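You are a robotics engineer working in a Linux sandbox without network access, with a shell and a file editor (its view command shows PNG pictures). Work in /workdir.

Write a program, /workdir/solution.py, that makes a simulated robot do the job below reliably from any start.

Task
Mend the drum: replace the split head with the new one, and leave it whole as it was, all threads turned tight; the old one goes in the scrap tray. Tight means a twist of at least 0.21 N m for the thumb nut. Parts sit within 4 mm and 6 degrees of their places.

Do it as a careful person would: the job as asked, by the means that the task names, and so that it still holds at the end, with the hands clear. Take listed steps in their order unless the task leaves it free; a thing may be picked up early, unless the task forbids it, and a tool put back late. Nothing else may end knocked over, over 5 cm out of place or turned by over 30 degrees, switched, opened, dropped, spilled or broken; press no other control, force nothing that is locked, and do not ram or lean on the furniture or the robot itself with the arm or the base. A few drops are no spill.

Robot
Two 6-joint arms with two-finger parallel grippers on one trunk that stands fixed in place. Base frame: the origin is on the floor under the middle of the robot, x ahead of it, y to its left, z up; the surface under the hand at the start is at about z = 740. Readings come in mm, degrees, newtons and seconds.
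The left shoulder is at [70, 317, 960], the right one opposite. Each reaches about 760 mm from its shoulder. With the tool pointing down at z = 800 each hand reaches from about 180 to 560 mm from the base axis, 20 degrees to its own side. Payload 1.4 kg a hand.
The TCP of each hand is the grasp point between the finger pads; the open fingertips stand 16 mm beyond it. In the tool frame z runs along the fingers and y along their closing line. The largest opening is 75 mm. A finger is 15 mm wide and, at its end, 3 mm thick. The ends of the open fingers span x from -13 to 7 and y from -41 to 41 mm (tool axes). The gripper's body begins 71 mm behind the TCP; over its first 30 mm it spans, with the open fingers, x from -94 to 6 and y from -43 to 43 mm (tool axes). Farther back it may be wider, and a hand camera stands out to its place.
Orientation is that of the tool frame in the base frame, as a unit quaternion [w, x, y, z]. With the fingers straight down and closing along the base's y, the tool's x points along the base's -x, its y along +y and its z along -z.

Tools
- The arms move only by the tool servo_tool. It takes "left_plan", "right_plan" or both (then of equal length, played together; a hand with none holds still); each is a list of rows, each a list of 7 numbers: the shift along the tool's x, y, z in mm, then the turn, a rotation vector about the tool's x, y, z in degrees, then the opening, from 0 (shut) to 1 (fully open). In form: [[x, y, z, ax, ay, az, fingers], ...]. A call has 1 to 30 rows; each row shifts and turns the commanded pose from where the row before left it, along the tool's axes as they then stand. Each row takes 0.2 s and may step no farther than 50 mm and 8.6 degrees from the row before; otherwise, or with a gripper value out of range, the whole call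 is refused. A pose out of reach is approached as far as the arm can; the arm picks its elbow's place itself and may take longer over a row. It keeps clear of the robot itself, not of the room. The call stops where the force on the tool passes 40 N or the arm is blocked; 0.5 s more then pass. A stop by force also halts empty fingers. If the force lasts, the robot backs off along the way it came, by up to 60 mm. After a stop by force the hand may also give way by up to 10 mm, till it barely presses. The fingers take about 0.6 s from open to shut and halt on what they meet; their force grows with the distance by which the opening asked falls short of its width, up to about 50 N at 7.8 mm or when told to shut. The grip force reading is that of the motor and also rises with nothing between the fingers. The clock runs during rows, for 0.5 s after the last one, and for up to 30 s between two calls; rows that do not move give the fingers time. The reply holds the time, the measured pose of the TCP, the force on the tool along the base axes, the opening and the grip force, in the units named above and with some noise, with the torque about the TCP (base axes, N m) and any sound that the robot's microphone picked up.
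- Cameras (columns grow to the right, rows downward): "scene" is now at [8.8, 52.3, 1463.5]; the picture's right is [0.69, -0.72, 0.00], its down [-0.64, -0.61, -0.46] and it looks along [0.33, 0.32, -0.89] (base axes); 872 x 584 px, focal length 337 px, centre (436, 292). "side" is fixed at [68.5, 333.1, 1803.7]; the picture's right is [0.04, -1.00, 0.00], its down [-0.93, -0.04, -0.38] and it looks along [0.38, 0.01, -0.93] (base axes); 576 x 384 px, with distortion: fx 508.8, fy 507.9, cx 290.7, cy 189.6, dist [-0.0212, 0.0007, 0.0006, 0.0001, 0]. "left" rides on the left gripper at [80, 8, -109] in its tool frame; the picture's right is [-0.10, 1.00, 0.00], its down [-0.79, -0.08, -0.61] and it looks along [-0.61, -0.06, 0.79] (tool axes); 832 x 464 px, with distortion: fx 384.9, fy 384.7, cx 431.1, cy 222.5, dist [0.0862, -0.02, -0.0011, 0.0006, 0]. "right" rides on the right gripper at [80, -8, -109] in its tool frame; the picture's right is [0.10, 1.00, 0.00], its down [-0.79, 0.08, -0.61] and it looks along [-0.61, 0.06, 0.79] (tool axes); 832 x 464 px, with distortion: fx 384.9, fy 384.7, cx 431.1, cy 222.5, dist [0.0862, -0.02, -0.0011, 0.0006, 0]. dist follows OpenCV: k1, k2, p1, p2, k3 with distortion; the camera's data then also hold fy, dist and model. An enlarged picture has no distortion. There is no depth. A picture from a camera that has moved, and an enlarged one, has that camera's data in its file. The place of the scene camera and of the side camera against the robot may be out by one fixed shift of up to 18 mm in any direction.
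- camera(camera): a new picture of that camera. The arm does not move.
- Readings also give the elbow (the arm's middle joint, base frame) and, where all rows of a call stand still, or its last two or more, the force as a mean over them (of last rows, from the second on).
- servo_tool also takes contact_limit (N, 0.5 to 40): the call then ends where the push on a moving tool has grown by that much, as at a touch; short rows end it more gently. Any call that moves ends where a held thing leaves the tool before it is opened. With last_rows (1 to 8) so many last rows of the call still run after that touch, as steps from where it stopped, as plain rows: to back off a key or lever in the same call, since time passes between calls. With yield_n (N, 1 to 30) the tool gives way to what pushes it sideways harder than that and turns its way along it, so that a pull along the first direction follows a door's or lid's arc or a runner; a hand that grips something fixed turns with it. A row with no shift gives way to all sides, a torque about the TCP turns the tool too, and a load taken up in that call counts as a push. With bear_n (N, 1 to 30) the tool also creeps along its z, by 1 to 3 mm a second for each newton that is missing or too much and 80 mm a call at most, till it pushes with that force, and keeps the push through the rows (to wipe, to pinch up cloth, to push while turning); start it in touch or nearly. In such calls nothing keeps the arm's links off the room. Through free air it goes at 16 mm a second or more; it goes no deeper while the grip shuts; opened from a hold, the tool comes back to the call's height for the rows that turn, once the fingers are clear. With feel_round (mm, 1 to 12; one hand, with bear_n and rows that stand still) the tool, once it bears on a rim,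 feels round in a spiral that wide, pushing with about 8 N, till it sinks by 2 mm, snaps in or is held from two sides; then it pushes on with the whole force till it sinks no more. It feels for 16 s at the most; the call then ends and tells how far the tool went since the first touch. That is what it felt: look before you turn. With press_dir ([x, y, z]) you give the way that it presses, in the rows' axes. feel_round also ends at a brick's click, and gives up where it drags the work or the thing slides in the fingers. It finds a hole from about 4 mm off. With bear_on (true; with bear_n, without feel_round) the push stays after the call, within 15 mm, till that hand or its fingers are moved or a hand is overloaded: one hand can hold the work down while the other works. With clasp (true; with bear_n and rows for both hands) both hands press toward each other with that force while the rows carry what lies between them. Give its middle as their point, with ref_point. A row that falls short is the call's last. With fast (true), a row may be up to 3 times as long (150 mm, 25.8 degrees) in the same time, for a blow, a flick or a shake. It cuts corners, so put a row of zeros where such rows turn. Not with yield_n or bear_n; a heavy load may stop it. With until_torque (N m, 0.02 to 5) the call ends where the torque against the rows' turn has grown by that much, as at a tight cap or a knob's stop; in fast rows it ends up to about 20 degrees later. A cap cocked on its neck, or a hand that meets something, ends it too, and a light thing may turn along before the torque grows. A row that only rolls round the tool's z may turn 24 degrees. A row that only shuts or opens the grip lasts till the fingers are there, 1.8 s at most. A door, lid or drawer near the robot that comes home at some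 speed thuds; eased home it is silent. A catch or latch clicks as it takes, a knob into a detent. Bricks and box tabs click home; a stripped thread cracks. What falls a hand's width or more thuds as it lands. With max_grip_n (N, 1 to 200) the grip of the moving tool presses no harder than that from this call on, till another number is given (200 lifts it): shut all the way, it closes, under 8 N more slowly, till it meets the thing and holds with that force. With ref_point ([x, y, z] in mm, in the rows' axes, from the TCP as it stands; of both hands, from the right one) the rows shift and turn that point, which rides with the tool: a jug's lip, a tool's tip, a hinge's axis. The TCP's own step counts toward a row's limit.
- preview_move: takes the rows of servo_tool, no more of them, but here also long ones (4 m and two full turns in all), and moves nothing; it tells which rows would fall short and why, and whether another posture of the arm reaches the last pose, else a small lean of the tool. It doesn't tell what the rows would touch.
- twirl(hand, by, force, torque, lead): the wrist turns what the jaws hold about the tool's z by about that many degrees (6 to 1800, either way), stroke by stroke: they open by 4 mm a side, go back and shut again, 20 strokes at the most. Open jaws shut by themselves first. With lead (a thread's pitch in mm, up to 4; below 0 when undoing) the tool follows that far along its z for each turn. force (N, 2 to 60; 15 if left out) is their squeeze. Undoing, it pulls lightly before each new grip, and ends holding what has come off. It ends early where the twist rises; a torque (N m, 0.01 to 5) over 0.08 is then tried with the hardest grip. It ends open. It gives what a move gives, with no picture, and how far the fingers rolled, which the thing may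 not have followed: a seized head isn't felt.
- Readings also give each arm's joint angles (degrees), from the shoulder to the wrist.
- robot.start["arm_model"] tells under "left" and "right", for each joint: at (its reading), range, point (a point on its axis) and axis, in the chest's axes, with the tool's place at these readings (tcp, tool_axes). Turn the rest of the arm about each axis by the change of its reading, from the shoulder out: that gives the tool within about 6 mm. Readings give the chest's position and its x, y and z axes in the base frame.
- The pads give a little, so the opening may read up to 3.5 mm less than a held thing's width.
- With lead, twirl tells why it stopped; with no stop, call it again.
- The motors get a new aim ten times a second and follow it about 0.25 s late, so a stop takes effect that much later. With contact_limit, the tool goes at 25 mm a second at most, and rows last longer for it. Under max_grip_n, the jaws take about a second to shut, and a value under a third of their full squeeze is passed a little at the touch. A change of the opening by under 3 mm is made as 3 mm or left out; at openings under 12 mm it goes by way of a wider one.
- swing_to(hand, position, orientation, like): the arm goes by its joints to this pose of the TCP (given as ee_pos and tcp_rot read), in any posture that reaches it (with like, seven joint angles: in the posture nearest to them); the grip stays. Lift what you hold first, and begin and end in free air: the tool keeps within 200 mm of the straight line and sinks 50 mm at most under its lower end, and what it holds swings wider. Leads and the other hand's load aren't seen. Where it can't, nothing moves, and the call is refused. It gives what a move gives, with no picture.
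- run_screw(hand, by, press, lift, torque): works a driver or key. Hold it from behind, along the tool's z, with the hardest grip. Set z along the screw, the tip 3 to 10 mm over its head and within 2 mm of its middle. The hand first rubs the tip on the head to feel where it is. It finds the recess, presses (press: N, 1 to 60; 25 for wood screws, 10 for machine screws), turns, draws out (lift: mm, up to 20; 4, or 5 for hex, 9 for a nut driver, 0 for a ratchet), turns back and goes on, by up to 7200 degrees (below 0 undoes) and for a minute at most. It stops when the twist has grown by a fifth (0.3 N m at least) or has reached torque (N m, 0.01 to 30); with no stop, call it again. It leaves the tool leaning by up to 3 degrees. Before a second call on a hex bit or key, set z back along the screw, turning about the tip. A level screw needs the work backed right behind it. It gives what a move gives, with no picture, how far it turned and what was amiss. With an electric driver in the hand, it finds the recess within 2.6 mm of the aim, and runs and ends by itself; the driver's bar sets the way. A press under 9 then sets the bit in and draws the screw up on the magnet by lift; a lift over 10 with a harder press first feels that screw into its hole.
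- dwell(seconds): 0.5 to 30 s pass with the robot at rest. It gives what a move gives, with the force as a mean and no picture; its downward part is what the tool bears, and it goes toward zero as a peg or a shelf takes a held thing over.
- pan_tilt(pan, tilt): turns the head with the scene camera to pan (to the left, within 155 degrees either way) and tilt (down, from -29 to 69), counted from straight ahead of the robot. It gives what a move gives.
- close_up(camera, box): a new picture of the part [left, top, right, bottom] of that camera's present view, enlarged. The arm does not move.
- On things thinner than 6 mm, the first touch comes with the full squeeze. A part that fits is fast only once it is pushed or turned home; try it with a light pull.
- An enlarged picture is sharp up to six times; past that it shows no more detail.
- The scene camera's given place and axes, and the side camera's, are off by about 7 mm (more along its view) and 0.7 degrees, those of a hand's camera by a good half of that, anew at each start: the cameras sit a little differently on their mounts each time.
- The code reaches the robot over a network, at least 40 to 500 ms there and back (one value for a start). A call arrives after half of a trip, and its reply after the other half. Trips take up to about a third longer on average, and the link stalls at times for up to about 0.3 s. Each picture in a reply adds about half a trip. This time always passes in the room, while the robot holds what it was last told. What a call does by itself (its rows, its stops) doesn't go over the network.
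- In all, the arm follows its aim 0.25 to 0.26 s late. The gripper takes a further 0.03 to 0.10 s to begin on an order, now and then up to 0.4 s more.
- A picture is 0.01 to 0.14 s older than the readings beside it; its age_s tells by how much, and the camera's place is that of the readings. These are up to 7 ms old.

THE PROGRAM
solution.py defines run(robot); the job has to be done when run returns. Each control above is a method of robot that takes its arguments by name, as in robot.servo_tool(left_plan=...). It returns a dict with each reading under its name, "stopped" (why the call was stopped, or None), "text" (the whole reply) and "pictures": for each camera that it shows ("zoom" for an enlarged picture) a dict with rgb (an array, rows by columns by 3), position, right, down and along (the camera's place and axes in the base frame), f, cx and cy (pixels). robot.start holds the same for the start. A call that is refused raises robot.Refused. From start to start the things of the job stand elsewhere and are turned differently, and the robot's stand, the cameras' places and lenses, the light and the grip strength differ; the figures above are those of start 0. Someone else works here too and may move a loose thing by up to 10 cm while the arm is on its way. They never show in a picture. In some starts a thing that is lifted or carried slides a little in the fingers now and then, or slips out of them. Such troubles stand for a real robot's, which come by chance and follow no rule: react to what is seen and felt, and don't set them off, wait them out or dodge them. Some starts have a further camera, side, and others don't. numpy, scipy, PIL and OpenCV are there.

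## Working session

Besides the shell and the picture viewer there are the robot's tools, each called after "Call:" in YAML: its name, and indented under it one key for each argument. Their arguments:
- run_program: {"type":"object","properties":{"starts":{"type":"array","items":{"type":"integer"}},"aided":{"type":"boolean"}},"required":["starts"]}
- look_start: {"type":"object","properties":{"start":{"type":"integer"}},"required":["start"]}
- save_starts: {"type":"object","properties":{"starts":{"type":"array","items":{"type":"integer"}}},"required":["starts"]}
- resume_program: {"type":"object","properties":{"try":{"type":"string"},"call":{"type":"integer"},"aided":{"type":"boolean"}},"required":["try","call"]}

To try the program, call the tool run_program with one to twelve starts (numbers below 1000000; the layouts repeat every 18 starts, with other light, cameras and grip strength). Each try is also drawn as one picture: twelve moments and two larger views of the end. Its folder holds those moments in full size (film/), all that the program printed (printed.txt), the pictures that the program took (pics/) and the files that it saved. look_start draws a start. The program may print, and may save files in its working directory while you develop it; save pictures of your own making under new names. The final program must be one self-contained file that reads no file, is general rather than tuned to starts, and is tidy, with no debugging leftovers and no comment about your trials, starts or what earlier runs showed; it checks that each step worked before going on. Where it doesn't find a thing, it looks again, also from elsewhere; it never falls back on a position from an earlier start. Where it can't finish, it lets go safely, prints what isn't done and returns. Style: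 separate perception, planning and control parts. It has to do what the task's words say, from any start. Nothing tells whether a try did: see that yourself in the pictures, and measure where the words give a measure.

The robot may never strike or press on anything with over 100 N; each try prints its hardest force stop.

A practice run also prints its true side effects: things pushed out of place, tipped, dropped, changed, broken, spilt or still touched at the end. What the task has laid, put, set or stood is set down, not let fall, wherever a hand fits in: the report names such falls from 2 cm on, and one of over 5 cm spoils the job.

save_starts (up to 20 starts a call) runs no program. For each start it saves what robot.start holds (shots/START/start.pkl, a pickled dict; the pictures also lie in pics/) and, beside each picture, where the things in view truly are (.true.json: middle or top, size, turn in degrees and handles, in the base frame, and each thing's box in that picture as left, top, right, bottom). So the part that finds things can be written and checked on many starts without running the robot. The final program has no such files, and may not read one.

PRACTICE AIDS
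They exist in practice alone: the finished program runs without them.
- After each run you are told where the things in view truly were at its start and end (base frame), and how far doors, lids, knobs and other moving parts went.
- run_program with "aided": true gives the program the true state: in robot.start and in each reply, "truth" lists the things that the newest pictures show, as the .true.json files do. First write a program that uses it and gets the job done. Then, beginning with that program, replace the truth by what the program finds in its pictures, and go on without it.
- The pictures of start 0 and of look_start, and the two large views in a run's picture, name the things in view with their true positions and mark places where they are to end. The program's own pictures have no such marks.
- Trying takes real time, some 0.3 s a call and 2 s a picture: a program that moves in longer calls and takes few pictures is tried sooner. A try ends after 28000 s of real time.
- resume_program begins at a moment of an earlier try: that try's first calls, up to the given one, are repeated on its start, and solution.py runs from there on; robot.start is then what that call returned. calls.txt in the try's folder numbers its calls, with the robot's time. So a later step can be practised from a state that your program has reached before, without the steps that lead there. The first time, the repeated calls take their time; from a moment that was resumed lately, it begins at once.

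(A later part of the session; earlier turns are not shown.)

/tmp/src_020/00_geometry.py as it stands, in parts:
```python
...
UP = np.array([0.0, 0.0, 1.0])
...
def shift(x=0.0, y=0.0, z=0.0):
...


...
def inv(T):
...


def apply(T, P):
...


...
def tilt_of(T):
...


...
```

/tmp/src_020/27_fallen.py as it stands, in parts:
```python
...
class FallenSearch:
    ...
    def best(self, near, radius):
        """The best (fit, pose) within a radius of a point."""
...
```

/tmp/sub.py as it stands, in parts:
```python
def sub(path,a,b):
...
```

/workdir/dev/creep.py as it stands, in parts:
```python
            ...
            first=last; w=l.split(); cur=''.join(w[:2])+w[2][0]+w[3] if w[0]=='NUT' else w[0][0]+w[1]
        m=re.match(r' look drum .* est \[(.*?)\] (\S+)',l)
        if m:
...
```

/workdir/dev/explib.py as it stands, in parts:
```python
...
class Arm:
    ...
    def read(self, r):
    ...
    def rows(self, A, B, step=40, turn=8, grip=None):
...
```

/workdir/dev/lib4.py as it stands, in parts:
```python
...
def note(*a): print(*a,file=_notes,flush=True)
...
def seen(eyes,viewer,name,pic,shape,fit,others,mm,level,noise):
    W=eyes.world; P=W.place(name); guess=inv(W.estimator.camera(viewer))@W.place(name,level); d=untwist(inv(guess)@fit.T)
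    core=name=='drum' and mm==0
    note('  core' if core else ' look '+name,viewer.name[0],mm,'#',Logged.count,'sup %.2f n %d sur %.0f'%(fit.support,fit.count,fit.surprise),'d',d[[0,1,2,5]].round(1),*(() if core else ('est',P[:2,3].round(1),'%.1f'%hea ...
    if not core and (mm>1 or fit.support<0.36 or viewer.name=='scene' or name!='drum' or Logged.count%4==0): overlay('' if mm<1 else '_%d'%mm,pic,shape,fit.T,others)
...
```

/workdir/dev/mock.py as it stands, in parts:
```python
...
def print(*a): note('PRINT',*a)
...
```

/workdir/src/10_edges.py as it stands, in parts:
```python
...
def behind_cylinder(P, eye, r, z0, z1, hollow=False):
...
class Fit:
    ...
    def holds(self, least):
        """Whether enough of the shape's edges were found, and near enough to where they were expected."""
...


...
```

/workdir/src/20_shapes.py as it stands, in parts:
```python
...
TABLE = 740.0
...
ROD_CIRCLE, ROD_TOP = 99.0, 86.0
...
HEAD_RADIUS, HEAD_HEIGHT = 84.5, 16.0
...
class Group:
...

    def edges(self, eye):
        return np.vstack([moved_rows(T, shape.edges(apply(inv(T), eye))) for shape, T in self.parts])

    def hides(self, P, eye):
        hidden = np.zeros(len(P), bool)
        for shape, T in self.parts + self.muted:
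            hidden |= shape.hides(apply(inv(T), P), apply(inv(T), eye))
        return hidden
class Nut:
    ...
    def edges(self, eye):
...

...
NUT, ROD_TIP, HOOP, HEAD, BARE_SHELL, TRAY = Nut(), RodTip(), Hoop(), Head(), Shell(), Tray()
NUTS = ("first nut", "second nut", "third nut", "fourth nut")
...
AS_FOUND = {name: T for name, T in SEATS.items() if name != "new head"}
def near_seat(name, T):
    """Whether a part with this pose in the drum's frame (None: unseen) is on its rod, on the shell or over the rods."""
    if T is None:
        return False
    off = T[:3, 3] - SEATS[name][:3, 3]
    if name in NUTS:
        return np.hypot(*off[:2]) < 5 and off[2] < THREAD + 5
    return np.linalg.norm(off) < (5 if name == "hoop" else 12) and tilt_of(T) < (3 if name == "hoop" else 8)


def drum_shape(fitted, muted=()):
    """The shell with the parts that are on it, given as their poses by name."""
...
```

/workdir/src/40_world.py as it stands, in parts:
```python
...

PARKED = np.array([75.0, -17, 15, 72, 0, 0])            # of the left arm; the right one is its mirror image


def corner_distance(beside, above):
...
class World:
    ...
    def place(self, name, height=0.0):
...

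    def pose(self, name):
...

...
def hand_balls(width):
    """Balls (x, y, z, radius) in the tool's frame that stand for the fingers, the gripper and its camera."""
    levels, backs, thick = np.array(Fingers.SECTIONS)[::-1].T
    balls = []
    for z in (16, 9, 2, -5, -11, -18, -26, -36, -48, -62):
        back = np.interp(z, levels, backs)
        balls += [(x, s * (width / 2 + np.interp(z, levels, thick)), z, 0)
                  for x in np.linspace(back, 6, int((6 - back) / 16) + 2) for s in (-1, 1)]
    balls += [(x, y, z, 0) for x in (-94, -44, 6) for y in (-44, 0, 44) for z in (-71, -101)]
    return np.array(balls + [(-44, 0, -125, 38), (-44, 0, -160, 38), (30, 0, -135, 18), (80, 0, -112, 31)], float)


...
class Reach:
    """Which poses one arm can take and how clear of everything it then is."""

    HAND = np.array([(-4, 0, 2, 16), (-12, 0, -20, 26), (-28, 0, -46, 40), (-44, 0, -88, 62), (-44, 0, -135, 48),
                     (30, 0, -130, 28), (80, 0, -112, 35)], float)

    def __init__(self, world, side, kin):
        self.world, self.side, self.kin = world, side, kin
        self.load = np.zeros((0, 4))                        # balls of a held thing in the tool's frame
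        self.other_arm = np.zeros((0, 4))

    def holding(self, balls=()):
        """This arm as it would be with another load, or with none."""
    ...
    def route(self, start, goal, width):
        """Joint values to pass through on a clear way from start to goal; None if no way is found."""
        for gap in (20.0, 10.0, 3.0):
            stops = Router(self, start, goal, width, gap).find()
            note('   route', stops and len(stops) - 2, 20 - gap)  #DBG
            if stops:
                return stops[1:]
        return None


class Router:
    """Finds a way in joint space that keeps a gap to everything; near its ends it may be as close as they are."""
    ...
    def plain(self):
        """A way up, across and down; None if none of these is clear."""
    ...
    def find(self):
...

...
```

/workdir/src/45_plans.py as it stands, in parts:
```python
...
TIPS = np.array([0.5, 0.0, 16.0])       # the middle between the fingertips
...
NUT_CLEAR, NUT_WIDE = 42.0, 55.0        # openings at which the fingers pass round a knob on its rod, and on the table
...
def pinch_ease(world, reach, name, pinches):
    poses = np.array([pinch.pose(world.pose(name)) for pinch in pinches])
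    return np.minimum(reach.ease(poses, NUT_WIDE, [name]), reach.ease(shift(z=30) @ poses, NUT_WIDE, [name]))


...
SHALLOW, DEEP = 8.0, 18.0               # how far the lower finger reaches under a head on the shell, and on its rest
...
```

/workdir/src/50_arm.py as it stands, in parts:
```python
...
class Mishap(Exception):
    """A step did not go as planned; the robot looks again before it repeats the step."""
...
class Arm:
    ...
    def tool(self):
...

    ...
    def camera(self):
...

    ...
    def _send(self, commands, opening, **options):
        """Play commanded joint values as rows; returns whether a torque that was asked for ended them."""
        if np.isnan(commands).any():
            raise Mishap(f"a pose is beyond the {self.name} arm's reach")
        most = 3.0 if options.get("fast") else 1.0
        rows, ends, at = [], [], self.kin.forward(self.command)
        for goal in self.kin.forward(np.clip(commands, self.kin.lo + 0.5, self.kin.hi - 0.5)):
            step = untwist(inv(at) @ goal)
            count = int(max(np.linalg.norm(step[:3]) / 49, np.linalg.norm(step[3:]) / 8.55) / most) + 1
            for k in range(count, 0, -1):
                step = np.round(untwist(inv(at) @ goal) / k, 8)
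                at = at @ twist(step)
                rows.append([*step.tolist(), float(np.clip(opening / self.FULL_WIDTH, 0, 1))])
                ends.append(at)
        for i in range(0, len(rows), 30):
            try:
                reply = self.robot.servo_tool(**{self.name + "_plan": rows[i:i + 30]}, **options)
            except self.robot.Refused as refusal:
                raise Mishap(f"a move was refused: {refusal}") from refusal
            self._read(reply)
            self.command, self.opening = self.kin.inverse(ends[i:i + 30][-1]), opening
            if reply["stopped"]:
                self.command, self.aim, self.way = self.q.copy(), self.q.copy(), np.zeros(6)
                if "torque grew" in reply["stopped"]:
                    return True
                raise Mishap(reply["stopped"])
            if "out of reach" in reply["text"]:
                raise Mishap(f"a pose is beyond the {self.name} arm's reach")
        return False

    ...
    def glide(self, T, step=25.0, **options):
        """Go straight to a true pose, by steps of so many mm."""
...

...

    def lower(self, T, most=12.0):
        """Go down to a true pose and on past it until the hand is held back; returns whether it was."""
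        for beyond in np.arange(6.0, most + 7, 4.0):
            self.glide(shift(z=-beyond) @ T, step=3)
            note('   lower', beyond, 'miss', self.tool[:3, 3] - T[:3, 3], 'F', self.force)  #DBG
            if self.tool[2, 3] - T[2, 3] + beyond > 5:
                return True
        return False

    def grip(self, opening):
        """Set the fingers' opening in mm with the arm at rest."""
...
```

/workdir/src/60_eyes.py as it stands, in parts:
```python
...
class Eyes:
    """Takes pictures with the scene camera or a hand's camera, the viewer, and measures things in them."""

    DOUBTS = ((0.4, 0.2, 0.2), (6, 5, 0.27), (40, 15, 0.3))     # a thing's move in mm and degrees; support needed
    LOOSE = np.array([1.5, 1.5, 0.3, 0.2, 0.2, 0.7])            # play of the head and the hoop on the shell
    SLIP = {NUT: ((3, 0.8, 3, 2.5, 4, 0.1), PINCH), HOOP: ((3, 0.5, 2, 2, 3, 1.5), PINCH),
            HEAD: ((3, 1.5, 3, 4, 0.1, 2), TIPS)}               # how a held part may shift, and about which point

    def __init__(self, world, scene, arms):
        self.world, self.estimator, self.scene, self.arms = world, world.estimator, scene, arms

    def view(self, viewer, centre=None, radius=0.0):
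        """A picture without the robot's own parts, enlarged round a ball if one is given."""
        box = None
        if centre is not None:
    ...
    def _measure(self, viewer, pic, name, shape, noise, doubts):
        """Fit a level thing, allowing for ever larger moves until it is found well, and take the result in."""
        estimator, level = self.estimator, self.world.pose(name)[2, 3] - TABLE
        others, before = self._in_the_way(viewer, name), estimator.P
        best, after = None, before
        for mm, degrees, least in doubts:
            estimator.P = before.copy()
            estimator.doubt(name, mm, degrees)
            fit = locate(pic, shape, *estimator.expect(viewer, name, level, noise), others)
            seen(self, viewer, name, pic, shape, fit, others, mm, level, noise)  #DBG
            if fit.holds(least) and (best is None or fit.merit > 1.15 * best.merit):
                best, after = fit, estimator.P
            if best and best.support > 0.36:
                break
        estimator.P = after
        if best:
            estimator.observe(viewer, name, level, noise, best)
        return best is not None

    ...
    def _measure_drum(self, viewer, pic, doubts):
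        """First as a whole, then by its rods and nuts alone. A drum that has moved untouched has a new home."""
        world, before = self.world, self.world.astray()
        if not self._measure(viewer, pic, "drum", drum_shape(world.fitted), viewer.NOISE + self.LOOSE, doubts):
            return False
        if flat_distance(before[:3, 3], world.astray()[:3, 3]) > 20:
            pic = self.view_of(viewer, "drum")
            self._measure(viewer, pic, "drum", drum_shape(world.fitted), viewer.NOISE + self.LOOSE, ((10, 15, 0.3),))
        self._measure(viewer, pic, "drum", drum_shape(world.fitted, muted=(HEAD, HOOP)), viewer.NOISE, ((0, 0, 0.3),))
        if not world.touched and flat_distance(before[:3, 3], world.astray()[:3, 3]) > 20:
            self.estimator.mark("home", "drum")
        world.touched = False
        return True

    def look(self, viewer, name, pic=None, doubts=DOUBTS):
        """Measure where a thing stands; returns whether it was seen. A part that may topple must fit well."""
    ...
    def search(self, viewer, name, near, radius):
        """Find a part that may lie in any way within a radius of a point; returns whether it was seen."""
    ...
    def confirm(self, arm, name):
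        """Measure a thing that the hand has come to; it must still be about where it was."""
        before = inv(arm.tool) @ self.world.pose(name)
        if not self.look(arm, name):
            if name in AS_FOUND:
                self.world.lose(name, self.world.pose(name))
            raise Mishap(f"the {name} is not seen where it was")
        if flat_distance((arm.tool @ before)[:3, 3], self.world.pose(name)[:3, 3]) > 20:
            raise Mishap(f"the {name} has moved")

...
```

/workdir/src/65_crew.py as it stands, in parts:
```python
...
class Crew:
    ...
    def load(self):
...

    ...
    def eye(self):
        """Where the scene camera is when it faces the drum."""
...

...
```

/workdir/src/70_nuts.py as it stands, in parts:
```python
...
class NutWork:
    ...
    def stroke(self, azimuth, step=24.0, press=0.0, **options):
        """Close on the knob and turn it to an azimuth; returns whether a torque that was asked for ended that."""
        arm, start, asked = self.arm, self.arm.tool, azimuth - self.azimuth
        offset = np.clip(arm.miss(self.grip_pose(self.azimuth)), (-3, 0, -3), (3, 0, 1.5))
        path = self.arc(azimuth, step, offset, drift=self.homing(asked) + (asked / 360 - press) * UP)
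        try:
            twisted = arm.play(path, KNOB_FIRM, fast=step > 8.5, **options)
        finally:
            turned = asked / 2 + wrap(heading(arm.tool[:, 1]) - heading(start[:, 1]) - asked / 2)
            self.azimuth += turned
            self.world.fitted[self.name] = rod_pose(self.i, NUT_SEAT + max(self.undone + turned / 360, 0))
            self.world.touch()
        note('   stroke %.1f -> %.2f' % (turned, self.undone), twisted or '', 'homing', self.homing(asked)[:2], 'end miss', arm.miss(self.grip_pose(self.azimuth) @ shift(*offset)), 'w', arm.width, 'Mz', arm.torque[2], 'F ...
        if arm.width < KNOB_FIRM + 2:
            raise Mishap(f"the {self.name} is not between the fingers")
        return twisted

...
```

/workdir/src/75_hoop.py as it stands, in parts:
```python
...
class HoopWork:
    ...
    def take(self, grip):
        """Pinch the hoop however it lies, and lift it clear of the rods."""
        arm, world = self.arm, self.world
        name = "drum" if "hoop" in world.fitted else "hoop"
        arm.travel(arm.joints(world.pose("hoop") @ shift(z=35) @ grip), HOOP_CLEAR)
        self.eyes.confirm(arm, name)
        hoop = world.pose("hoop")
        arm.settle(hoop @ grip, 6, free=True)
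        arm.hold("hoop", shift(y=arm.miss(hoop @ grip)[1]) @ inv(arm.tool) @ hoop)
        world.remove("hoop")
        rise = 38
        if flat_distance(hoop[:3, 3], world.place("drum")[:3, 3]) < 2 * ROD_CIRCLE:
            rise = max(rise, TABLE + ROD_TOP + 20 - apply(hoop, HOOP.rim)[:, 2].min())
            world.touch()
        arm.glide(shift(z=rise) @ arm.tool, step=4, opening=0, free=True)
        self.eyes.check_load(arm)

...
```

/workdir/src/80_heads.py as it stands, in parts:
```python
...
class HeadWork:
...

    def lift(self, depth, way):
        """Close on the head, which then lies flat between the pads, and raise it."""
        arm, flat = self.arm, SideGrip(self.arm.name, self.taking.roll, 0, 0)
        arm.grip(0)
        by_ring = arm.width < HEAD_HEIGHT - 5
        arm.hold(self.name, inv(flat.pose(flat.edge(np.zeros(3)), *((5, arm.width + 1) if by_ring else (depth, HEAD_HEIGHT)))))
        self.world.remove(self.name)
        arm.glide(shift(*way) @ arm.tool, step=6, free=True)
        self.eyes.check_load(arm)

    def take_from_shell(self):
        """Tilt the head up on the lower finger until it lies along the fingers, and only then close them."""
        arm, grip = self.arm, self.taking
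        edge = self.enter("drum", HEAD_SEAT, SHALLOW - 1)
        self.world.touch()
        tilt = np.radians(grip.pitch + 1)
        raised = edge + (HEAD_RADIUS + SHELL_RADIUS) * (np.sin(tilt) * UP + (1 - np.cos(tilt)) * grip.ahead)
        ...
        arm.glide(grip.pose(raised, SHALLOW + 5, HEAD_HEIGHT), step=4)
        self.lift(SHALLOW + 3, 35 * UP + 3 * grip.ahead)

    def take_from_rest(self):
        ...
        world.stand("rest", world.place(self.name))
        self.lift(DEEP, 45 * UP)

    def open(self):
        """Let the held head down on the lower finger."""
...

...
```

```bash
cd /workdir && awk '/^NUT 1/{f=1} /CHECKPOINT 2/{exit} f' runs/023_start47/notes.txt | grep "stroke\|look drum\|NUT" | sed 's/sup.*est/est/; s/end miss//; s/ look drum//' | awk '/stroke/{printf "%s", $0; next} {print}' | cut -c1-190 | grep "stroke\|NUT" | sed 's/  */ /g'
```

```text
NUT 1 left 0 -130 80 t 370.3
 stroke 24.5 -> 0.07 homing [-2.27 -1.05] [-0.02 -1.29 3.01] w 28.1 Mz -0.08 F [-4.6 3.6 -3.9] s 0.4 # 198 est [419.7 25.5] -15.7 true [428, 27, 783] -150 0
 stroke 186.6 -> 0.59 homing [-8.26 -3.58] [-7.21 4.67 1.8 ] w 28.1 Mz -0.02 F [ 7.4 -0.2 1.7] l 0.4 # 202 est [420.4 24.5] -15.4 true [430, 32, 783] -147 0
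 stroke 210.8 -> 1.17 homing [-7.51 -4.96] [-2.12 0.53 -0.42] w 28.1 Mz -0.08 F [ 6. -0.6 0.2] l 0.4 # 207 est [421. 29.5] -12.5 true [430, 32, 783] -147 0
 stroke 211.3 -> 1.76 homing [-7.35 -5.19] [-1.81 2.7 -0.91] w 28.1 Mz -0.09 F [ 4.8 -1. 1.8] l 0.4 # 212 est [421.4 30.5] -12.0 true [431, 35, 783] -144 0
 stroke 210.8 -> 2.34 homing [-6.77 -5.93] [-3.44 3.76 -1.2 ] w 28.1 Mz -0.06 F [ 6.3 -0.5 1.7] l 0.4 # 217 est [422.4 33.3] -9.9 true [432, 39, 783] -142 0
 stroke 210.7 -> 2.93 homing [-5.97 -6.74] [-2.49 2.17 0.72] w 28.1 Mz -0.08 F [4.3 0. 1. ] l 0.4 # 222 est [423.7 36.3] -7.1 true [433, 41, 783] -140 0
 stroke 211.0 -> 3.52 homing [-5.5 -7.12] [ 0.38 1.24 -0.12] w 27.7 Mz -0.05 F [ 5.8 -0.1 3.4] l 0.4 # 227 est [424.9 38.2] -5.4 true [432, 41, 783] -140 0
 stroke 210.5 -> 4.10 homing [-5.24 -7.32] [-1.59 1.79 -0.15] w 28.1 Mz -0.06 F [5.4 1.5 2.6] l 0.4 # 232 est [424.4 38.9] -4.9 true [433, 44, 783] -138 0
 stroke 210.7 -> 4.69 homing [-4.63 -7.72] [-1.6 0.39 -0.67] w 28.1 Mz -0.02 F [ 5.5 -0.3 1.7] l 0.4 # 237 est [425.1 41.5] -3.3 true [434, 45, 783] -137 0
 stroke 210.5 -> 5.27 homing [-4.46 -7.82] [ 1.48 -0.36 -0. ] w 27.7 Mz -0.09 F [ 5.4 -0.4 -0.6] l 0.4 # 242 est [425.7 42.6] -2.7 true [434, 45, 783] -137 0
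 stroke 211.0 -> 5.86 homing [-4.52 -7.78] [ 1.24 -0.17 -1.09] w 28.1 Mz -0.11 F [8.7 0.1 1. ] l 0.4 # 247 est [426. 42.5] -2.7 true [434, 45, 783] -137 0
 stroke 210.2 -> 6.44 homing [-4.44 -7.83] [ 1.54 -0.59 -0.22] w 28.1 Mz -0.04 F [4.8 0. 2.5] l 0.4 # 252 est [425.9 42.9] -2.6 true [434, 45, 783] -137 0
 stroke 147.2 -> 6.85 homing [-4.46 -7.82] [ 2.3 -1.51 -0.89] w 28.1 Mz -0.06 F [ 4.5 -1.1 2.2] l 0.4 # 257 est [426.4 43.5] -2.5 true [434, 45, 783] -137 0
 stroke 29.8 -> 6.58 homing [-1.41 -2.65] [-1.09 1.67 0.09] w 28.1 Mz -0.04 F [ 6.7 -3.9 1.2] l 0.4 # 263 est [424.8 43.2] -2.6 true [434, 45, 783] -137 0
NUT 2 left 0 -149 61 t 551.1
 stroke 24.8 -> 0.07 homing [-0.85 -2.35] [-0.21 0.38 1.22] w 28.1 Mz -0.15 F [-3.2 5.6 -1.8] s 0.4 # 284 est [423.7 42.7] -2.4 true [433, 45, 783] -137 0
 stroke 185.4 -> 0.58 homing [-3.29 -8.38] [3.87 0.33 0.39] w 27.7 Mz -0.1 F [ 4. -1.8 0.8] l 0.4 # 288 est [424.5 42.7] -1.4 true [431, 44, 783] -135 0
 stroke 210.5 -> 1.17 homing [-2.97 -8.5 ] [ 1.62 -0.51 -0.86] w 28.1 Mz -0.07 F [ 3.8 -1.2 1.7] l 0.4 # 293 est [421.6 41.7] -0.2 true [431, 44, 783] -135 0
 stroke 210.2 -> 1.75 homing [-2.92 -8.51] [ 2.44 -0.72 -0.69] w 28.1 Mz -0.09 F [1. 1.6 2.8] l 0.4 # 298 est [421.2 41.8] -0.0 true [430, 44, 783] -134 0
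 stroke 209.9 -> 2.34 homing [-2.94 -8.51] [ 3.83 -0.65 0.35] w 27.7 Mz -0.09 F [ 6. -2.8 0.6] l 0.4 # 303 est [420.8 41.2] 0.5 true [429, 43, 783] -133 0
 stroke 210.4 -> 2.92 homing [-2.78 -8.56] [ 1.42 -0.75 -0.37] w 28.1 Mz -0.03 F [3.2 0.2 1.6] l 0.4 # 308 est [419.3 40.8] 1.6 true [429, 43, 783] -133 0
 stroke 210.2 -> 3.50 homing [-2.73 -8.58] [ 4.17 -0.97 0.4 ] w 28.1 Mz -0.07 F [ 3.9 -1.3 0.8] l 0.4 # 313 est [419. 40.5] 1.6 true [427, 43, 783] -132 0
 stroke 210.6 -> 4.09 homing [-2.56 -8.63] [ 2.69 -0.42 -0.46] w 27.7 Mz -0.07 F [ 2.9 -0.7 1.5] l 0.4 # 318 est [417.3 40.1] 3.2 true [425, 43, 783] -131 0
 stroke 210.2 -> 4.67 homing [-2.42 -8.67] [ 5.3 -0.44 0.48] w 28.1 Mz -0.07 F [ 3.9 -0.7 0.9] l 0.4 # 323 est [416.2 39.7] 4.0 true [423, 42, 783] -129 0
 stroke 208.9 -> 5.25 homing [-1.95 -8.79] [ 7.22 -1.13 0.33] w 28.1 Mz -0.04 F [ 1.4 -0.9 0.2] l 0.4 # 328 est [413.4 39.4] 6.1 true [419, 41, 783] -126 0
 stroke 210.5 -> 5.84 homing [-0.68 -6.25] [ 2.48 -0.71 0.93] w 27.7 Mz -0.06 F [ 4.6 -2.9 1. ] l 0.4 # 333 est [409.4 38.3] 9.1 true [417, 41, 783] -125 0
 stroke 210.5 -> 6.42 homing [-0.29 -5.38] [ 1.1 -1.1 0.88] w 28.1 Mz -0.04 F [ 4. -2.3 1.7] l 0.4 # 338 est [408. 38.4] 10.2 true [417, 41, 783] -125 0
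 stroke 153.9 -> 6.85 homing [-0.33 -5.34] [ 1.02 0.04 -0.11] w 28.5 Mz -0.05 F [ 4. -2.9 -0.4] l 0.4 # 343 est [408.2 38.1] 10.1 true [417, 41, 783] -125 0
 stroke 30.0 -> 6.58 homing [ 0.06 -1.9 ] [-0.38 0.04 1.5 ] w 28.1 Mz -0.06 F [ 2. -1.4 -1.3] l 0.4 # 349 est [406.7 38.8] 10.0 true [417, 41, 783] -125 0
NUT 3 right 0 -71 139 t 771.8
 stroke 23.6 -> 0.07 homing [-1.08 -2.25] [ 1. -1.08 0.04] w 28.1 Mz -0.14 F [-4.9 -2.2 -0.9] s 0.4 # 392 est [407.9 38.3] 10.6 true [418, 40, 783] -125 0
 stroke 186.4 -> 0.58 homing [-4.13 -7.99] [-1.64 8.38 -0.73] w 28.1 Mz 0.01 F [5.6 3.2 2.5] r 0.4 # 396 est [410. 38.4] 9.9 true [421, 35, 783] -129 0
 stroke 210.2 -> 1.17 homing [-3.64 -8.23] [ 0.88 8.04 -0.06] w 28.1 Mz -0.05 F [5.3 5. 1.3] r 0.4 # 401 est [409.7 34.5] 7.2 true [423, 30, 783] -133 0
 stroke 209.9 -> 1.75 homing [-3.11 -8.45] [ 0.35 6.65 -0.54] w 28.1 Mz -0.04 F [4.9 3.9 1.5] r 0.4 # 406 est [408.4 29.1] 5.5 true [426, 25, 783] -137 0
 stroke 209.9 -> 2.33 homing [-5.11 -7.41] [-2.4 8.59 0.31] w 28.1 Mz -0.11 F [6.7 6.2 0.3] r 0.4 # 413 est [413.5 26.1] 5.9 true [427, 23, 783] -136 0
 stroke 210.8 -> 2.92 homing [-2.93 -6.55] [0.11 4.77 0.8 ] w 27.7 Mz -0.1 F [1.8 1.7 0.1] r 0.4 # 419 est [411.7 22.7] 2.9 true [429, 20, 783] -138 0
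 stroke 209.8 -> 3.50 homing [-2.03 -4.84] [-1.32 3.45 0.4 ] w 28.1 Mz -0.06 F [6. 3.5 1. ] r 0.4 # 425 est [412. 19.4] 1.6 true [430, 17, 783] -140 0
 stroke 209.5 -> 4.08 homing [-4.78 -4.61] [-2.81 6.84 2.17] w 28.1 Mz -0.04 F [2. 3.4 1.2] r 0.4 # 431 est [417.2 17.7] 2.8 true [430, 14, 783] -138 0
 stroke 210.3 -> 4.67 homing [-2.5 -2.59] [-2.1 0.52 -0.1 ] w 27.7 Mz -0.03 F [ 5.3 4.3 -0.3] r 0.4 # 438 est [416. 13.9] 0.8 true [430, 14, 783] -138 0
 stroke 210.1 -> 5.25 homing [-2.17 -2.23] [-0.66 1.66 0.53] w 28.1 Mz -0.01 F [5.4 3.9 0.2] r 0.4 # 443 est [418.8 13.2] -1.3 true [432, 12, 783] -139 0
 stroke 210.2 -> 5.83 homing [-1.65 -1.57] [-0.45 2.16 -0.6 ] w 28.1 Mz -0.11 F [ 3.5 2.8 -0.3] r 0.4 # 448 est [421.6 11.6] -3.4 true [433, 10, 783] -141 0
 stroke 210.3 -> 6.42 homing [-0.92 -0.85] [-1.34 0.73 0.27] w 27.7 Mz -0.05 F [3.7 3.2 0.4] r 0.4 # 453 est [422.9 9.9] -5.0 true [433, 10, 783] -141 0
 stroke 155.1 -> 6.85 homing [-1.02 -0.88] [-0.4 0.33 -0.58] w 28.1 Mz -0.07 F [6.6 6.6 0. ] r 0.4 # 458 est [424. 9.8] -5.4 true [433, 10, 783] -141 0
 stroke 29.9 -> 6.58 homing [-0.28 -0.22] [ 0.09 0.78 -0.18] w 28.1 Mz -0.01 F [ 3.5 3.3 -0.2] r 0.4 # 464 est [423.4 9.2] -5.2 true [433, 10, 783] -141 0
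```

```bash
cd /workdir && grep "  core" runs/023_start43/notes.txt | awk '$5>=1050 && $5<1082' | cut -c1-100; cat runs/023_*/notes.txt | grep "  core" | python3 -c "
import sys,numpy as np
R=[l.split() for l in sys.stdin]
for v in 'slr':
    s=np.array([(float(r[6]),int(r[8])) for r in R if r[1]==v]); print(v,len(s),'sup pct',np.percentile(s[:,0],[0.3,1,3,10,50,90]).round(2),'n pct',np.percentile(s[:,1],[0.3,1,3,10,50,90]).round(), 'low',((s[:,0]<0.3)&(s[:,1]>60)).sum())
"; grep "  core" runs/023_*/notes.txt | awk '$8<0.3 && $10>60' | cut -c1-120 | head -30
```

```text
  core s 0 # 1052 sup 0.65 n 213 sur 2 d [0.7 1.1 0.1 0.6]
  core s 0 # 1054 sup 0.60 n 85 sur 0 d [-0.1  0.1 -0.1  0. ]
  core s 0 # 1056 sup 0.59 n 38 sur 0 d [-0.1  0.1 -0.  -0.1]
  core s 0 # 1058 sup 0.34 n 40 sur 0 d [ 0.3 -0.1 -0.  -0.3]
  core l 0 # 1061 sup 0.08 n 123 sur 1 d [-0.4  0.7 -0.1 -0.2]
  core s 0 # 1069 sup 0.68 n 434 sur 0 d [-0.   0.  -0.   0.1]
  core l 0 # 1076 sup 0.76 n 105 sur 3 d [-0.   1.2 -0.5 -0.2]
  core l 0 # 1079 sup 0.64 n 310 sur 3 d [ 1.3 -0.  -0.   0.3]
s 539 sup pct [0.17 0.25 0.54 0.63 0.7  0.77] n pct [ 13.  19.  56.  97. 314. 411.] low 6
l 1099 sup pct [0.27 0.45 0.5  0.55 0.66 0.77] n pct [ 12.  15.  67.  89. 180. 311.] low 2
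r 646 sup pct [0.26 0.44 0.48 0.53 0.66 0.75] n pct [ 18.  19.  70.  87. 152. 324.] low 2
runs/023_start43/notes.txt:  core l 0 # 1061 sup 0.08 n 123 sur 1 d [-0.4  0.7 -0.1 -0.2]
runs/023_start47/notes.txt:  core r 0 # 406 sup 0.14 n 90 sur 3 d [-1.3  1.4 -0.  -0.5]
runs/023_start47/notes.txt:  core r 0 # 425 sup 0.14 n 94 sur 7 d [-2.6  0.6  0.  -1.1]
runs/023_start49/notes.txt:  core l 0 # 473 sup 0.29 n 81 sur 0 d [ 0.2 -0.  -0.  -0.1]
runs/023_start50/notes.txt:  core s 0 # 549 sup 0.15 n 217 sur 5 d [ 3.7 -2.   0.1 -0.7]
runs/023_start50/notes.txt:  core s 0 # 572 sup 0.17 n 217 sur 3 d [ 0.5 -1.7  0.   0.9]
runs/023_start50/notes.txt:  core s 0 # 595 sup 0.16 n 217 sur 0 d [-0.1 -0.8  0.1  0.1]
runs/023_start50/notes.txt:  core s 0 # 618 sup 0.19 n 217 sur 0 d [-0.2 -0.3 -0.   0.1]
runs/023_start50/notes.txt:  core s 0 # 641 sup 0.18 n 217 sur 0 d [-0.5 -0.1 -0.  -0. ]
runs/023_start50/notes.txt:  core s 0 # 664 sup 0.18 n 217 sur 0 d [-0.4 -0.1  0.   0. ]
```

```bash
cd /workdir && cp -r src /tmp/src_023 && cat > /tmp/e1.py <<'E'
exec(open('/tmp/sub.py').read())
# --- shapes
sub('src/20_shapes.py','''    def edges(self, eye):
        return self.rows

    def hides(self, P, eye):
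        return behind_cylinder(P, eye, 78.4''','''    def edges(self, eye):
        """Seen edge-on, the far side of the film could be taken for the near side of the ring, so it is left out."""
        edge_on = abs(eye[2] - HEAD_HEIGHT / 2) < 0.15 * np.hypot(*eye[:2])
        return self.rows[self.rows[:, :2] @ eye[:2] > HEAD_RADIUS ** 2] if edge_on else self.rows

    def hides(self, P, eye):
        return behind_cylinder(P, eye, 78.4''')
sub('src/20_shapes.py','''    return np.linalg.norm(off) < (5 if name == "hoop" else 12) and tilt_of(T) < (3 if name == "hoop" else 8)''',
'''    return np.linalg.norm(off) < (5 if name == "hoop" else 28) and tilt_of(T) < (3 if name == "hoop" else 16)''')
# --- eyes
sub('src/60_eyes.py','HEAD: ((3, 1.5, 3, 4, 0.1, 2), TIPS)}               #','HEAD: ((3, 0.7, 3, 4, 0.1, 2), TIPS)}               #')
sub('src/60_eyes.py','''            if fit.holds(least) and (best is None or fit.merit > 1.15 * best.merit):''',
'''            if fit.holds(least) and fit.found > 12 + mm + 1.5 * degrees and (best is None or fit.merit > 1.15 * best.merit):''')
sub('src/60_eyes.py','''        self._measure(viewer, pic, "drum", drum_shape(world.fitted, muted=(HEAD, HOOP)), viewer.NOISE, ((0, 0, 0.3),))''',
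'''        self._measure(viewer, pic, "drum", drum_shape(world.fitted, muted=(HEAD, HOOP)), viewer.NOISE, self.ROD_DOUBTS)''')
sub('src/60_eyes.py','''    LOOSE = np''','''    ROD_DOUBTS = ((0, 0, 0.3), (2, 5, 0.42), (3, 18, 0.42))     # the same for the drum's turn, which only its rods show
    LOOSE = np''')
sub('src/60_eyes.py','''        if not self.look(arm, name):
            if name in AS_FOUND:''','''        if not (self.look(arm, name) or (name in NUTS and self.look(self.scene, name))):
            if name in AS_FOUND:''')
sub('dev/lib4.py','core=name==\'drum\' and mm==0','core=name==\'drum\' and mm in (0,2,3)')
# --- plans
sub('src/45_plans.py','''    poses = np.array([pinch.pose(world.pose(name)) for pinch in pinches])
    return np.minimum(reach.ease(poses, NUT_WIDE, [name]), reach.ease(shift(z=30) @ poses, NUT_WIDE, [name]))''',
'''    """How freely a hand comes down on a loose nut; less so where the drum hides the nut from its camera."""
    poses = np.array([pinch.pose(world.pose(name)) for pinch in pinches])
    ease = np.minimum(reach.ease(poses, NUT_WIDE, [name]), reach.ease(shift(z=30) @ poses, NUT_WIDE, [name]))
    drum, to_drum = drum_shape(world.fitted), inv(world.place("drum"))
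    nut = apply(to_drum @ world.pose(name), NUT.rim)
    for k in np.flatnonzero(ease > 4):
        hidden = drum.hides(nut, apply(to_drum @ shift(z=30) @ poses[k], HAND_CAMERA)).mean()
        ease[k] = min(ease[k], max(15 - 20 * hidden, 4))
    return ease''')
sub('src/40_world.py','''PARKED = np.array([75.0, -17, 15, 72, 0, 0])            # of the left arm; the right one is its mirror image
''','''PARKED = np.array([75.0, -17, 15, 72, 0, 0])            # of the left arm; the right one is its mirror image
HAND_CAMERA = (80, 0, -112)                             # in the tool's frame
''')
sub('src/40_world.py','(30, 0, -135, 18), (80, 0, -112, 31)]','(30, 0, -135, 18), (*HAND_CAMERA, 31)]')
sub('src/40_world.py','(30, 0, -130, 28), (80, 0, -112, 35)]','(30, 0, -130, 28), (*HAND_CAMERA, 35)]')
sub('src/40_world.py','''        for gap in (20.0, 10.0, 3.0):
            stops = Router(self, start, goal, width, gap).find()
''','''        for gap in (32.0, 20.0, 10.0, 3.0):
            router = Router(self, start, goal, width, gap)
            stops = router.plain() if gap > 20 else router.find()
''')
sub('src/40_world.py',"stops and len(stops) - 2, 20 - gap)","stops and len(stops) - 2, gap)")
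# --- arm
sub('src/50_arm.py','''            if reply["stopped"]:
                self.command, self.aim, self.way = self.q.copy(), self.q.copy(), np.zeros(6)
                if "torque grew" in reply["stopped"]:
                    return True
                raise Mishap(reply["stopped"])
            if "out of reach" in reply["text"]:
                raise Mishap(f"a pose is beyond the {self.name} arm's reach")
''','''            if reply["stopped"] or "out of reach" in reply["text"]:
                self.command, self.aim, self.way = self.q.copy(), self.q.copy(), np.zeros(6)
                if "torque grew" in (reply["stopped"] or ""):
                    return True
                raise Mishap(reply["stopped"] or f"a pose is beyond the {self.name} arm's reach")
''')
sub('src/50_arm.py','''    def lower(self, T, most=12.0):
        """Go down to a true pose and on past it until the hand is held back; returns whether it was."""''','''    def hoist(self, rise, step, drift=(0, 0, 0), **options):
        """Raise the hand, and again where the arm sags under its load."""
        goal = shift(*drift) @ shift(z=rise) @ self.tool
        top = goal[2, 3]
        for _ in range(3):
            self.glide(goal, step, **options)
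            note('   hoist short', top - self.tool[2, 3])  #DBG
            if top - self.tool[2, 3] < 7:
                return
            goal, options = shift(z=top - self.tool[2, 3]) @ goal, {}
        raise Mishap(f"the {self.load} does not come up")

    def lower(self, T, most=12.0):
        """Go down to a true pose and on past it until the hand is held back; returns whether it was, about there."""''')
sub('src/50_arm.py','''            if self.tool[2, 3] - T[2, 3] + beyond > 5:
                return True''','''            if self.tool[2, 3] - T[2, 3] + beyond > 5:
                return self.tool[2, 3] - T[2, 3] < 14''')
# --- hoop
sub('src/75_hoop.py','rise = max(rise, TABLE + ROD_TOP + 20 - apply','rise = max(rise, TABLE + ROD_TOP + 35 - apply')
sub('src/75_hoop.py','''        arm.glide(shift(z=rise) @ arm.tool, step=4, opening=0, free=True)''','''        arm.hoist(rise, 4, opening=0, free=True)''')
sub('src/80_heads.py','''    def lift(self, depth, way):''','''    def lift(self, depth, rise, drift=(0, 0, 0)):''')
sub('src/80_heads.py','''        arm.glide(shift(*way) @ arm.tool, step=6, free=True)''','''        arm.hoist(rise, 6, drift, free=True)''')
sub('src/80_heads.py','self.lift(SHALLOW + 3, 35 * UP + 3 * grip.ahead)','self.lift(SHALLOW + 3, 40, 3 * grip.ahead)')
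sub('src/80_heads.py','self.lift(DEEP, 45 * UP)','self.lift(DEEP, 45)')
E
python3 /tmp/e1.py; grep -h "   lower" runs/023_*/notes.txt | python3 -c "
import sys,re,numpy as np
z=[float(re.search(r'miss \[(.*?)\]',l)[1].split()[2]) for l in sys.stdin]; print(np.percentile(z,[0,5,25,50,75,95,99,100]).round(1))"; grep -h " held .* head\| sight .* head\|fitted .*head" runs/023_start{36,44,39,41}/notes.txt | cut -c1-175
```

```text
[-1.6 -1.4 -0.4  0.3  1.   3.3 18.1 38.3]
 held old head # 426 sup 0.62 n 98 moved [0.9 1.1 1.6 1.8 0.  0.9] tilt 9.5 w 7.0 est [397.2 360.3 850.5] true [389, 361, 847] -89 12
 held old head # 431 sup 0.48 n 98 moved [ 0.2  0.1  0.1  0.   0.  -0.1] tilt 31.8 w 7.0 est [470.3  68.7 818. ] true [460, 71, 818] -135 34
 held new head # 455 sup 0.41 n 158 moved [-5.6 -9.8  7.2  2.2 -0.   1.6] tilt 25.4 w 16.0 est [548.4 657.5 814.6] true [541, 664, 827] -61 21
 held new head # 460 sup 0.49 n 155 moved [-0.1  0.2  0.2  0.  -0.  -0.2] tilt 17.1 w 15.6 est [403.5 355.  873.4] true [396, 361, 887] -74 13
 sight new head # 462 sup 0.00 n 0 moved [0. 0. 0. 0. 0. 0.] rel [  5.    5.5 126.6] yaw 14.7 tilt 17.0 true [396, 361, 887] -74 13 true [390, 349, 783] -89 0
 held new head # 464 sup 0.49 n 157 moved [-0.1  0.   0.1  0.  -0.  -0.1] tilt 16.9 w 15.6 est [402.3 356.3 849.2] true [394, 361, 862] -74 13
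 sight new head # 466 sup 0.00 n 0 moved [0. 0. 0. 0. 0. 0.] rel [  2.6   5.7 101.5] yaw 14.7 tilt 16.9 true [394, 361, 862] -74 13 true [390, 349, 783] -89 0
 fitted new head 478 sup 0.52 n 330 [ 6.11  1.45  7.44 -1.11  5.97 -0.  ]
 held new head # 490 sup 0.55 n 99 moved [2.1 1.  4.3 1.9 0.  0.6] tilt 9.3 w 7.0 est [396.1 364.4 847.1] true [390, 362, 845] -71 11
 held new head # 494 sup 0.55 n 98 moved [-0.   0.   0.1  0.  -0.  -0. ] tilt 9.0 w 7.0 est [396.6 354.5 860.5] true [387, 354, 858] -71 11
 sight new head # 496 sup 0.45 n 312 moved [-3.1  0.3 -0.5 -0.1  1.7  0. ] rel [ -4.5   1.4 112.1] yaw 53.2 tilt 10.7 true [387, 354, 858] -71 11 true [390, 349, 783] -89 0
 held new head # 498 sup 0.57 n 100 moved [-1.1  1.7  4.3  1.7 -0.  -0. ] tilt 8.9 w 7.0 est [397.4 358.2 837.7] true [392, 356, 837] -71 11
 sight new head # 500 sup 0.49 n 314 moved [-3.8 -2.1 -0.7 -0.2  2.2 -0. ] rel [ 0.3  4.5 90.2] yaw 53.0 tilt 11.1 true [392, 356, 837] -71 11 true [390, 349, 783] -89 0
 fitted new head 513 sup 0.56 n 335 [ 4.13 12.35  9.34 -7.62  2.94  0.  ]
 fitted new head 531 sup 0.56 n 335 [ 4.16 12.34  9.22 -7.64  2.93 -0.  ]
 held old head # 468 sup 0.54 n 115 moved [-0.8  0.5  2.4 -0.9 -0.  -0.3] tilt 15.5 w 15.7 est [404.7   1.6 855.9] true [413, -6, 857] -131 14
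 held old head # 473 sup 0.51 n 115 moved [-0.  -0.1  0.2 -0.1 -0.   0.1] tilt 39.2 w 15.4 est [ 260.6 -309.4  838. ] true [268, -314, 834] -141 40
 held new head # 497 sup 0.49 n 157 moved [-1.5  8.   1.   2.3 -0.   0.6] tilt 20.7 w 15.7 est [633.2 113.6 825.7] true [647, 99, 828] -152 22
 held new head # 502 sup 0.49 n 153 moved [-0.1  0.   0.2  0.2 -0.  -0.3] tilt 12.5 w 15.7 est [409.    4.5 866.2] true [413, -10, 870] 144 15
 sight new head # 504 sup 0.53 n 339 moved [ 9.5 -1.4  4.9 -0.1  2.1  0. ] rel [ -0.1 -15.2 121.6] yaw -99.9 tilt 14.5 true [413, -10, 870] 144 15 true [414, 7, 783] -130 0
 held new head # 506 sup 0.47 n 114 moved [ 1.5 -0.1  2.2 -1.7  0.   0.1] tilt 16.4 w 15.4 est [402.9   3.4 841.4] true [409, -2, 845] 143 15
 sight new head # 508 sup 0.51 n 343 moved [-0.1  0.9  1.1  0.3 -1.4 -0. ] rel [-4.  -6.6 94.9] yaw -100.9 tilt 15.1 true [409, -2, 845] 143 15 true [414, 7, 783] -130 0
 fitted new head 520 sup 0.57 n 360 [-3.86 -8.22  9.04  6.7  -2.05  0.  ]
 fitted new head 538 sup 0.57 n 360 [-3.99 -8.22  9.22  6.67 -2.01  0.  ]
 held old head # 469 sup 0.48 n 89 moved [-0.4  0.2 -2.1 -2.3 -0.  -0.1] tilt 16.8 w 7.0 est [424.5  -2.4 859.3] true [423, -10, 859] -132 17
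 held old head # 474 sup 0.53 n 85 moved [-0.  -0.2 -0.   1.6  0.   0.4] tilt 39.4 w 7.0 est [ 245.6 -287.6  840.3] true [242, -290, 833] -153 42
 held new head # 499 sup 0.46 n 79 moved [-0.1 -0.2  0.3  0.8 -0.   0.1] tilt 9.5 w 15.7 est [686.2  97.3 826.7] true [688, 91, 824] -117 10
 held new head # 504 sup 0.54 n 158 moved [-0.7  7.9  2.3  0.4 -0.  -0.1] tilt 13.4 w 15.7 est [422.5  -1.2 864.7] true [427, -4, 872] -150 14
 sight new head # 506 sup 0.59 n 317 moved [-2.1  4.4  5.4 -0.4  1.2  0. ] rel [  7.5  -5.7 123.2] yaw 168.9 tilt 14.5 true [427, -4, 872] -150 14 true [420, 3, 783] -130 0
 held new head # 508 sup 0.54 n 163 moved [-0.5  6.8  0.9  1.2 -0.   0.4] tilt 13.2 w 15.7 est [421.2  -0.7 843.7] true [419, -5, 850] -150 14
 sight new head # 510 sup 0.60 n 324 moved [-1.  -0.6  5.4 -0.4  1.3  0. ] rel [  0.2  -6.2 101.5] yaw 168.6 tilt 14.4 true [419, -5, 850] -150 14 true [420, 3, 783] -130 0
 fitted new head 522 sup 0.60 n 360 [-1.17  0.03  0.46  0.12  0.    0.  ]
 held old head # 429 sup 0.49 n 110 moved [-1.3  0.9  3.9 -0.6 -0.   0.3] tilt 14.8 w 15.2 est [352.4 -81.4 859.3] true [345, -77, 858] -132 15
 held old head # 434 sup 0.51 n 109 moved [-0.2 -0.7 -0.5  0.3 -0.  -0.1] tilt 38.9 w 15.2 est [ 306.  -361.2  836.4] true [295, -354, 833] -133 40
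 held new head # 459 sup 0.45 n 100 moved [-0.4  0.1 -0.2 -0.5 -0.   0.5] tilt 10.9 w 15.5 est [694.    8.2 823.9] true [682, 10, 823] -157 10
 held new head # 464 sup 0.57 n 99 moved [-0.6  0.1 -0.3 -0.1 -0.   0.2] tilt 15.1 w 15.5 est [356.4 -74.8 872.5] true [349, -68, 873] 168 15
 sight new head # 466 sup 0.61 n 314 moved [-3.7 -0.3 -0.5 -0.7 -0.1  0. ] rel [  2.8  -0.4 125.8] yaw -101.4 tilt 14.9 true [349, -67, 873] 168 15 true [346, -65, 783] -132 0
 held new head # 468 sup 0.49 n 97 moved [-0.  -0.5 -0.1  0.1 -0.   0.1] tilt 14.8 w 15.2 est [354.3 -75.4 849.1] true [346, -73, 849] 167 15
 sight new head # 470 sup 0.61 n 325 moved [-0.1 -0.3 -0.3 -0.3  0.2  0. ] rel [ -0.6  -5.5 101.4] yaw -101.6 tilt 14.9 true [346, -73, 848] 167 15 true [346, -65, 783] -132 0
 fitted new head 482 sup 0.57 n 359 [-0.39 -0.2   0.67  0.01  0.05 -0.  ]
```

```bash
cd /workdir && diff -r /tmp/src_023 src | grep -c '^[<>]'; diff -rq /tmp/src_023 src; grep -n "hoist\|ROD_DOUBTS\|HAND_CAMERA\|edge_on" src/*.py | cut -c1-140; cat dev/off.py; cat dev/pics.py | head -40
```

```text
72
Files /tmp/src_023/20_shapes.py and src/20_shapes.py differ
Files /tmp/src_023/40_world.py and src/40_world.py differ
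Files /tmp/src_023/45_plans.py and src/45_plans.py differ
Files /tmp/src_023/50_arm.py and src/50_arm.py differ
Files /tmp/src_023/60_eyes.py and src/60_eyes.py differ
Files /tmp/src_023/75_hoop.py and src/75_hoop.py differ
Files /tmp/src_023/80_heads.py and src/80_heads.py differ
src/20_shapes.py:111:        edge_on = abs(eye[2] - HEAD_HEIGHT / 2) < 0.15 * np.hypot(*eye[:2])
src/20_shapes.py:112:        return self.rows[self.rows[:, :2] @ eye[:2] > HEAD_RADIUS ** 2] if edge_on else self.rows
src/40_world.py:8:HAND_CAMERA = (80, 0, -112)                             # in the tool's frame
src/40_world.py:140:    return np.array(balls + [(-44, 0, -125, 38), (-44, 0, -160, 38), (30, 0, -135, 18), (*HAND_CAMERA, 31)], float)
src/40_world.py:151:                     (30, 0, -130, 28), (*HAND_CAMERA, 35)], float)
src/45_plans.py:78:        hidden = drum.hides(nut, apply(to_drum @ shift(z=30) @ poses[k], HAND_CAMERA)).mean()
src/50_arm.py:252:    def hoist(self, rise, step, drift=(0, 0, 0), **options):
src/50_arm.py:258:            note('   hoist short', top - self.tool[2, 3])  #DBG
src/60_eyes.py:11:    ROD_DOUBTS = ((0, 0, 0.3), (2, 5, 0.42), (3, 18, 0.42))     # the same for the drum's turn, which only its rods show
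src/60_eyes.py:92:        self._measure(viewer, pic, "drum", drum_shape(world.fitted, muted=(HEAD, HOOP)), viewer.NOISE, self.ROD_DOUBTS)
src/75_hoop.py:28:        arm.hoist(rise, 4, opening=0, free=True)
src/80_heads.py:50:        arm.hoist(rise, 6, drift, free=True)
import pickle,sys,glob,time,os
def note(*a): pass
exec(''.join(open(f).read() for f in sorted(glob.glob('/workdir/src/*.py'))))
np.set_printoptions(precision=1, suppress=True, linewidth=220)
START=pickle.load(open('/workdir/shots/0/start.pkl','rb'))
def maps():
    if os.path.exists('/workdir/dev/maps.pkl'): return pickle.load(open('/workdir/dev/maps.pkl','rb'))
    out={}
    for f in sorted(glob.glob('/workdir/runs/01[34]_start*/scene.pkl')):
        data,t=pickle.load(open(f,'rb'))[0]; t=t['things'] if isinstance(t,dict) else t
        pic=head_picture(data); D=find_drum(pic,pic.pose); col=Colours(pic,pic.pose,D); H=find_new_head(pic,pic.pose,col,D); Tr=find_tray(pic,pic.pose,col)
        if H is None: H=upright(686,167,771); continue
        rt=[(D,118,105),(H,100,47)]; w,l=map_table(pic,pic.pose,col,rt); b=table_outline(w)
        for d2,_ in pickle.load(open(f,'rb'))[1:]:
            p2=head_picture(d2); w|=b&map_table(p2,p2.pose,Colours(p2,p2.pose,D),rt)[0]
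        c=[x for x in t if x['name']=='drum hoop'][0]['centre']
        out[int(f.split('start')[1].split('/')[0])%18]=(D,H,Tr,w,l,np.r_[np.array(c[:2])-D[:2,3],0])
    pickle.dump(out,open('/workdir/dev/maps.pkl','wb')); return out
# offline access to the pictures of a run by call number
exec(open('/workdir/dev/off.py').read())
import functools
@functools.lru_cache(None)
def runlog(R):
    L=pickle.load(open(R+'/log.pkl','rb'))
    nums=sorted({int(os.path.basename(f).split('_')[0]) for f in glob.glob(R+'/pics/*.png')})
    calls=[i for i,(n,kw,r) in enumerate(L) if r.get('pictures')]
    if len(nums)==len(calls)-1: calls=calls[1:]
    return L,dict(zip(calls,nums))
def data_of(R,c):
    L,m=runlog(R); name,d=next(iter(L[c][2]['pictures'].items()))
    return dict(d,rgb=cv2.imread(glob.glob(R+'/pics/%03d_*.png'%m[c])[0])[...,::-1].copy())
def truth_at(R,c):
    L,_=runlog(R); t=L[c][2].get('truth'); return t['things'] if isinstance(t,dict) else t
def smaller(d,k):
    d=dict(d); d['rgb']=cv2.resize(d['rgb'],None,fx=1/k,fy=1/k,interpolation=cv2.INTER_AREA)
    for key in ('f','cx','cy'): d[key]/=k
    return d
def draw(pic,shape,T,others=(),img=None,col=None):
    if img is None: img=np.ascontiguousarray(pic.rgb[...,::-1]).copy()
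    rows,px,n,s=visible_edges(pic,shape,T,others)
    cols=[(0,0,255),(0,255,0),(255,0,0),(255,0,255),(255,255,0),(0,160,255)]
    for r,p in zip(rows,px): cv2.circle(img,tuple(np.rint(p*16).astype(int)),14,col or cols[int(r[9])%6],-1,cv2.LINE_AA,4)
    return img
```

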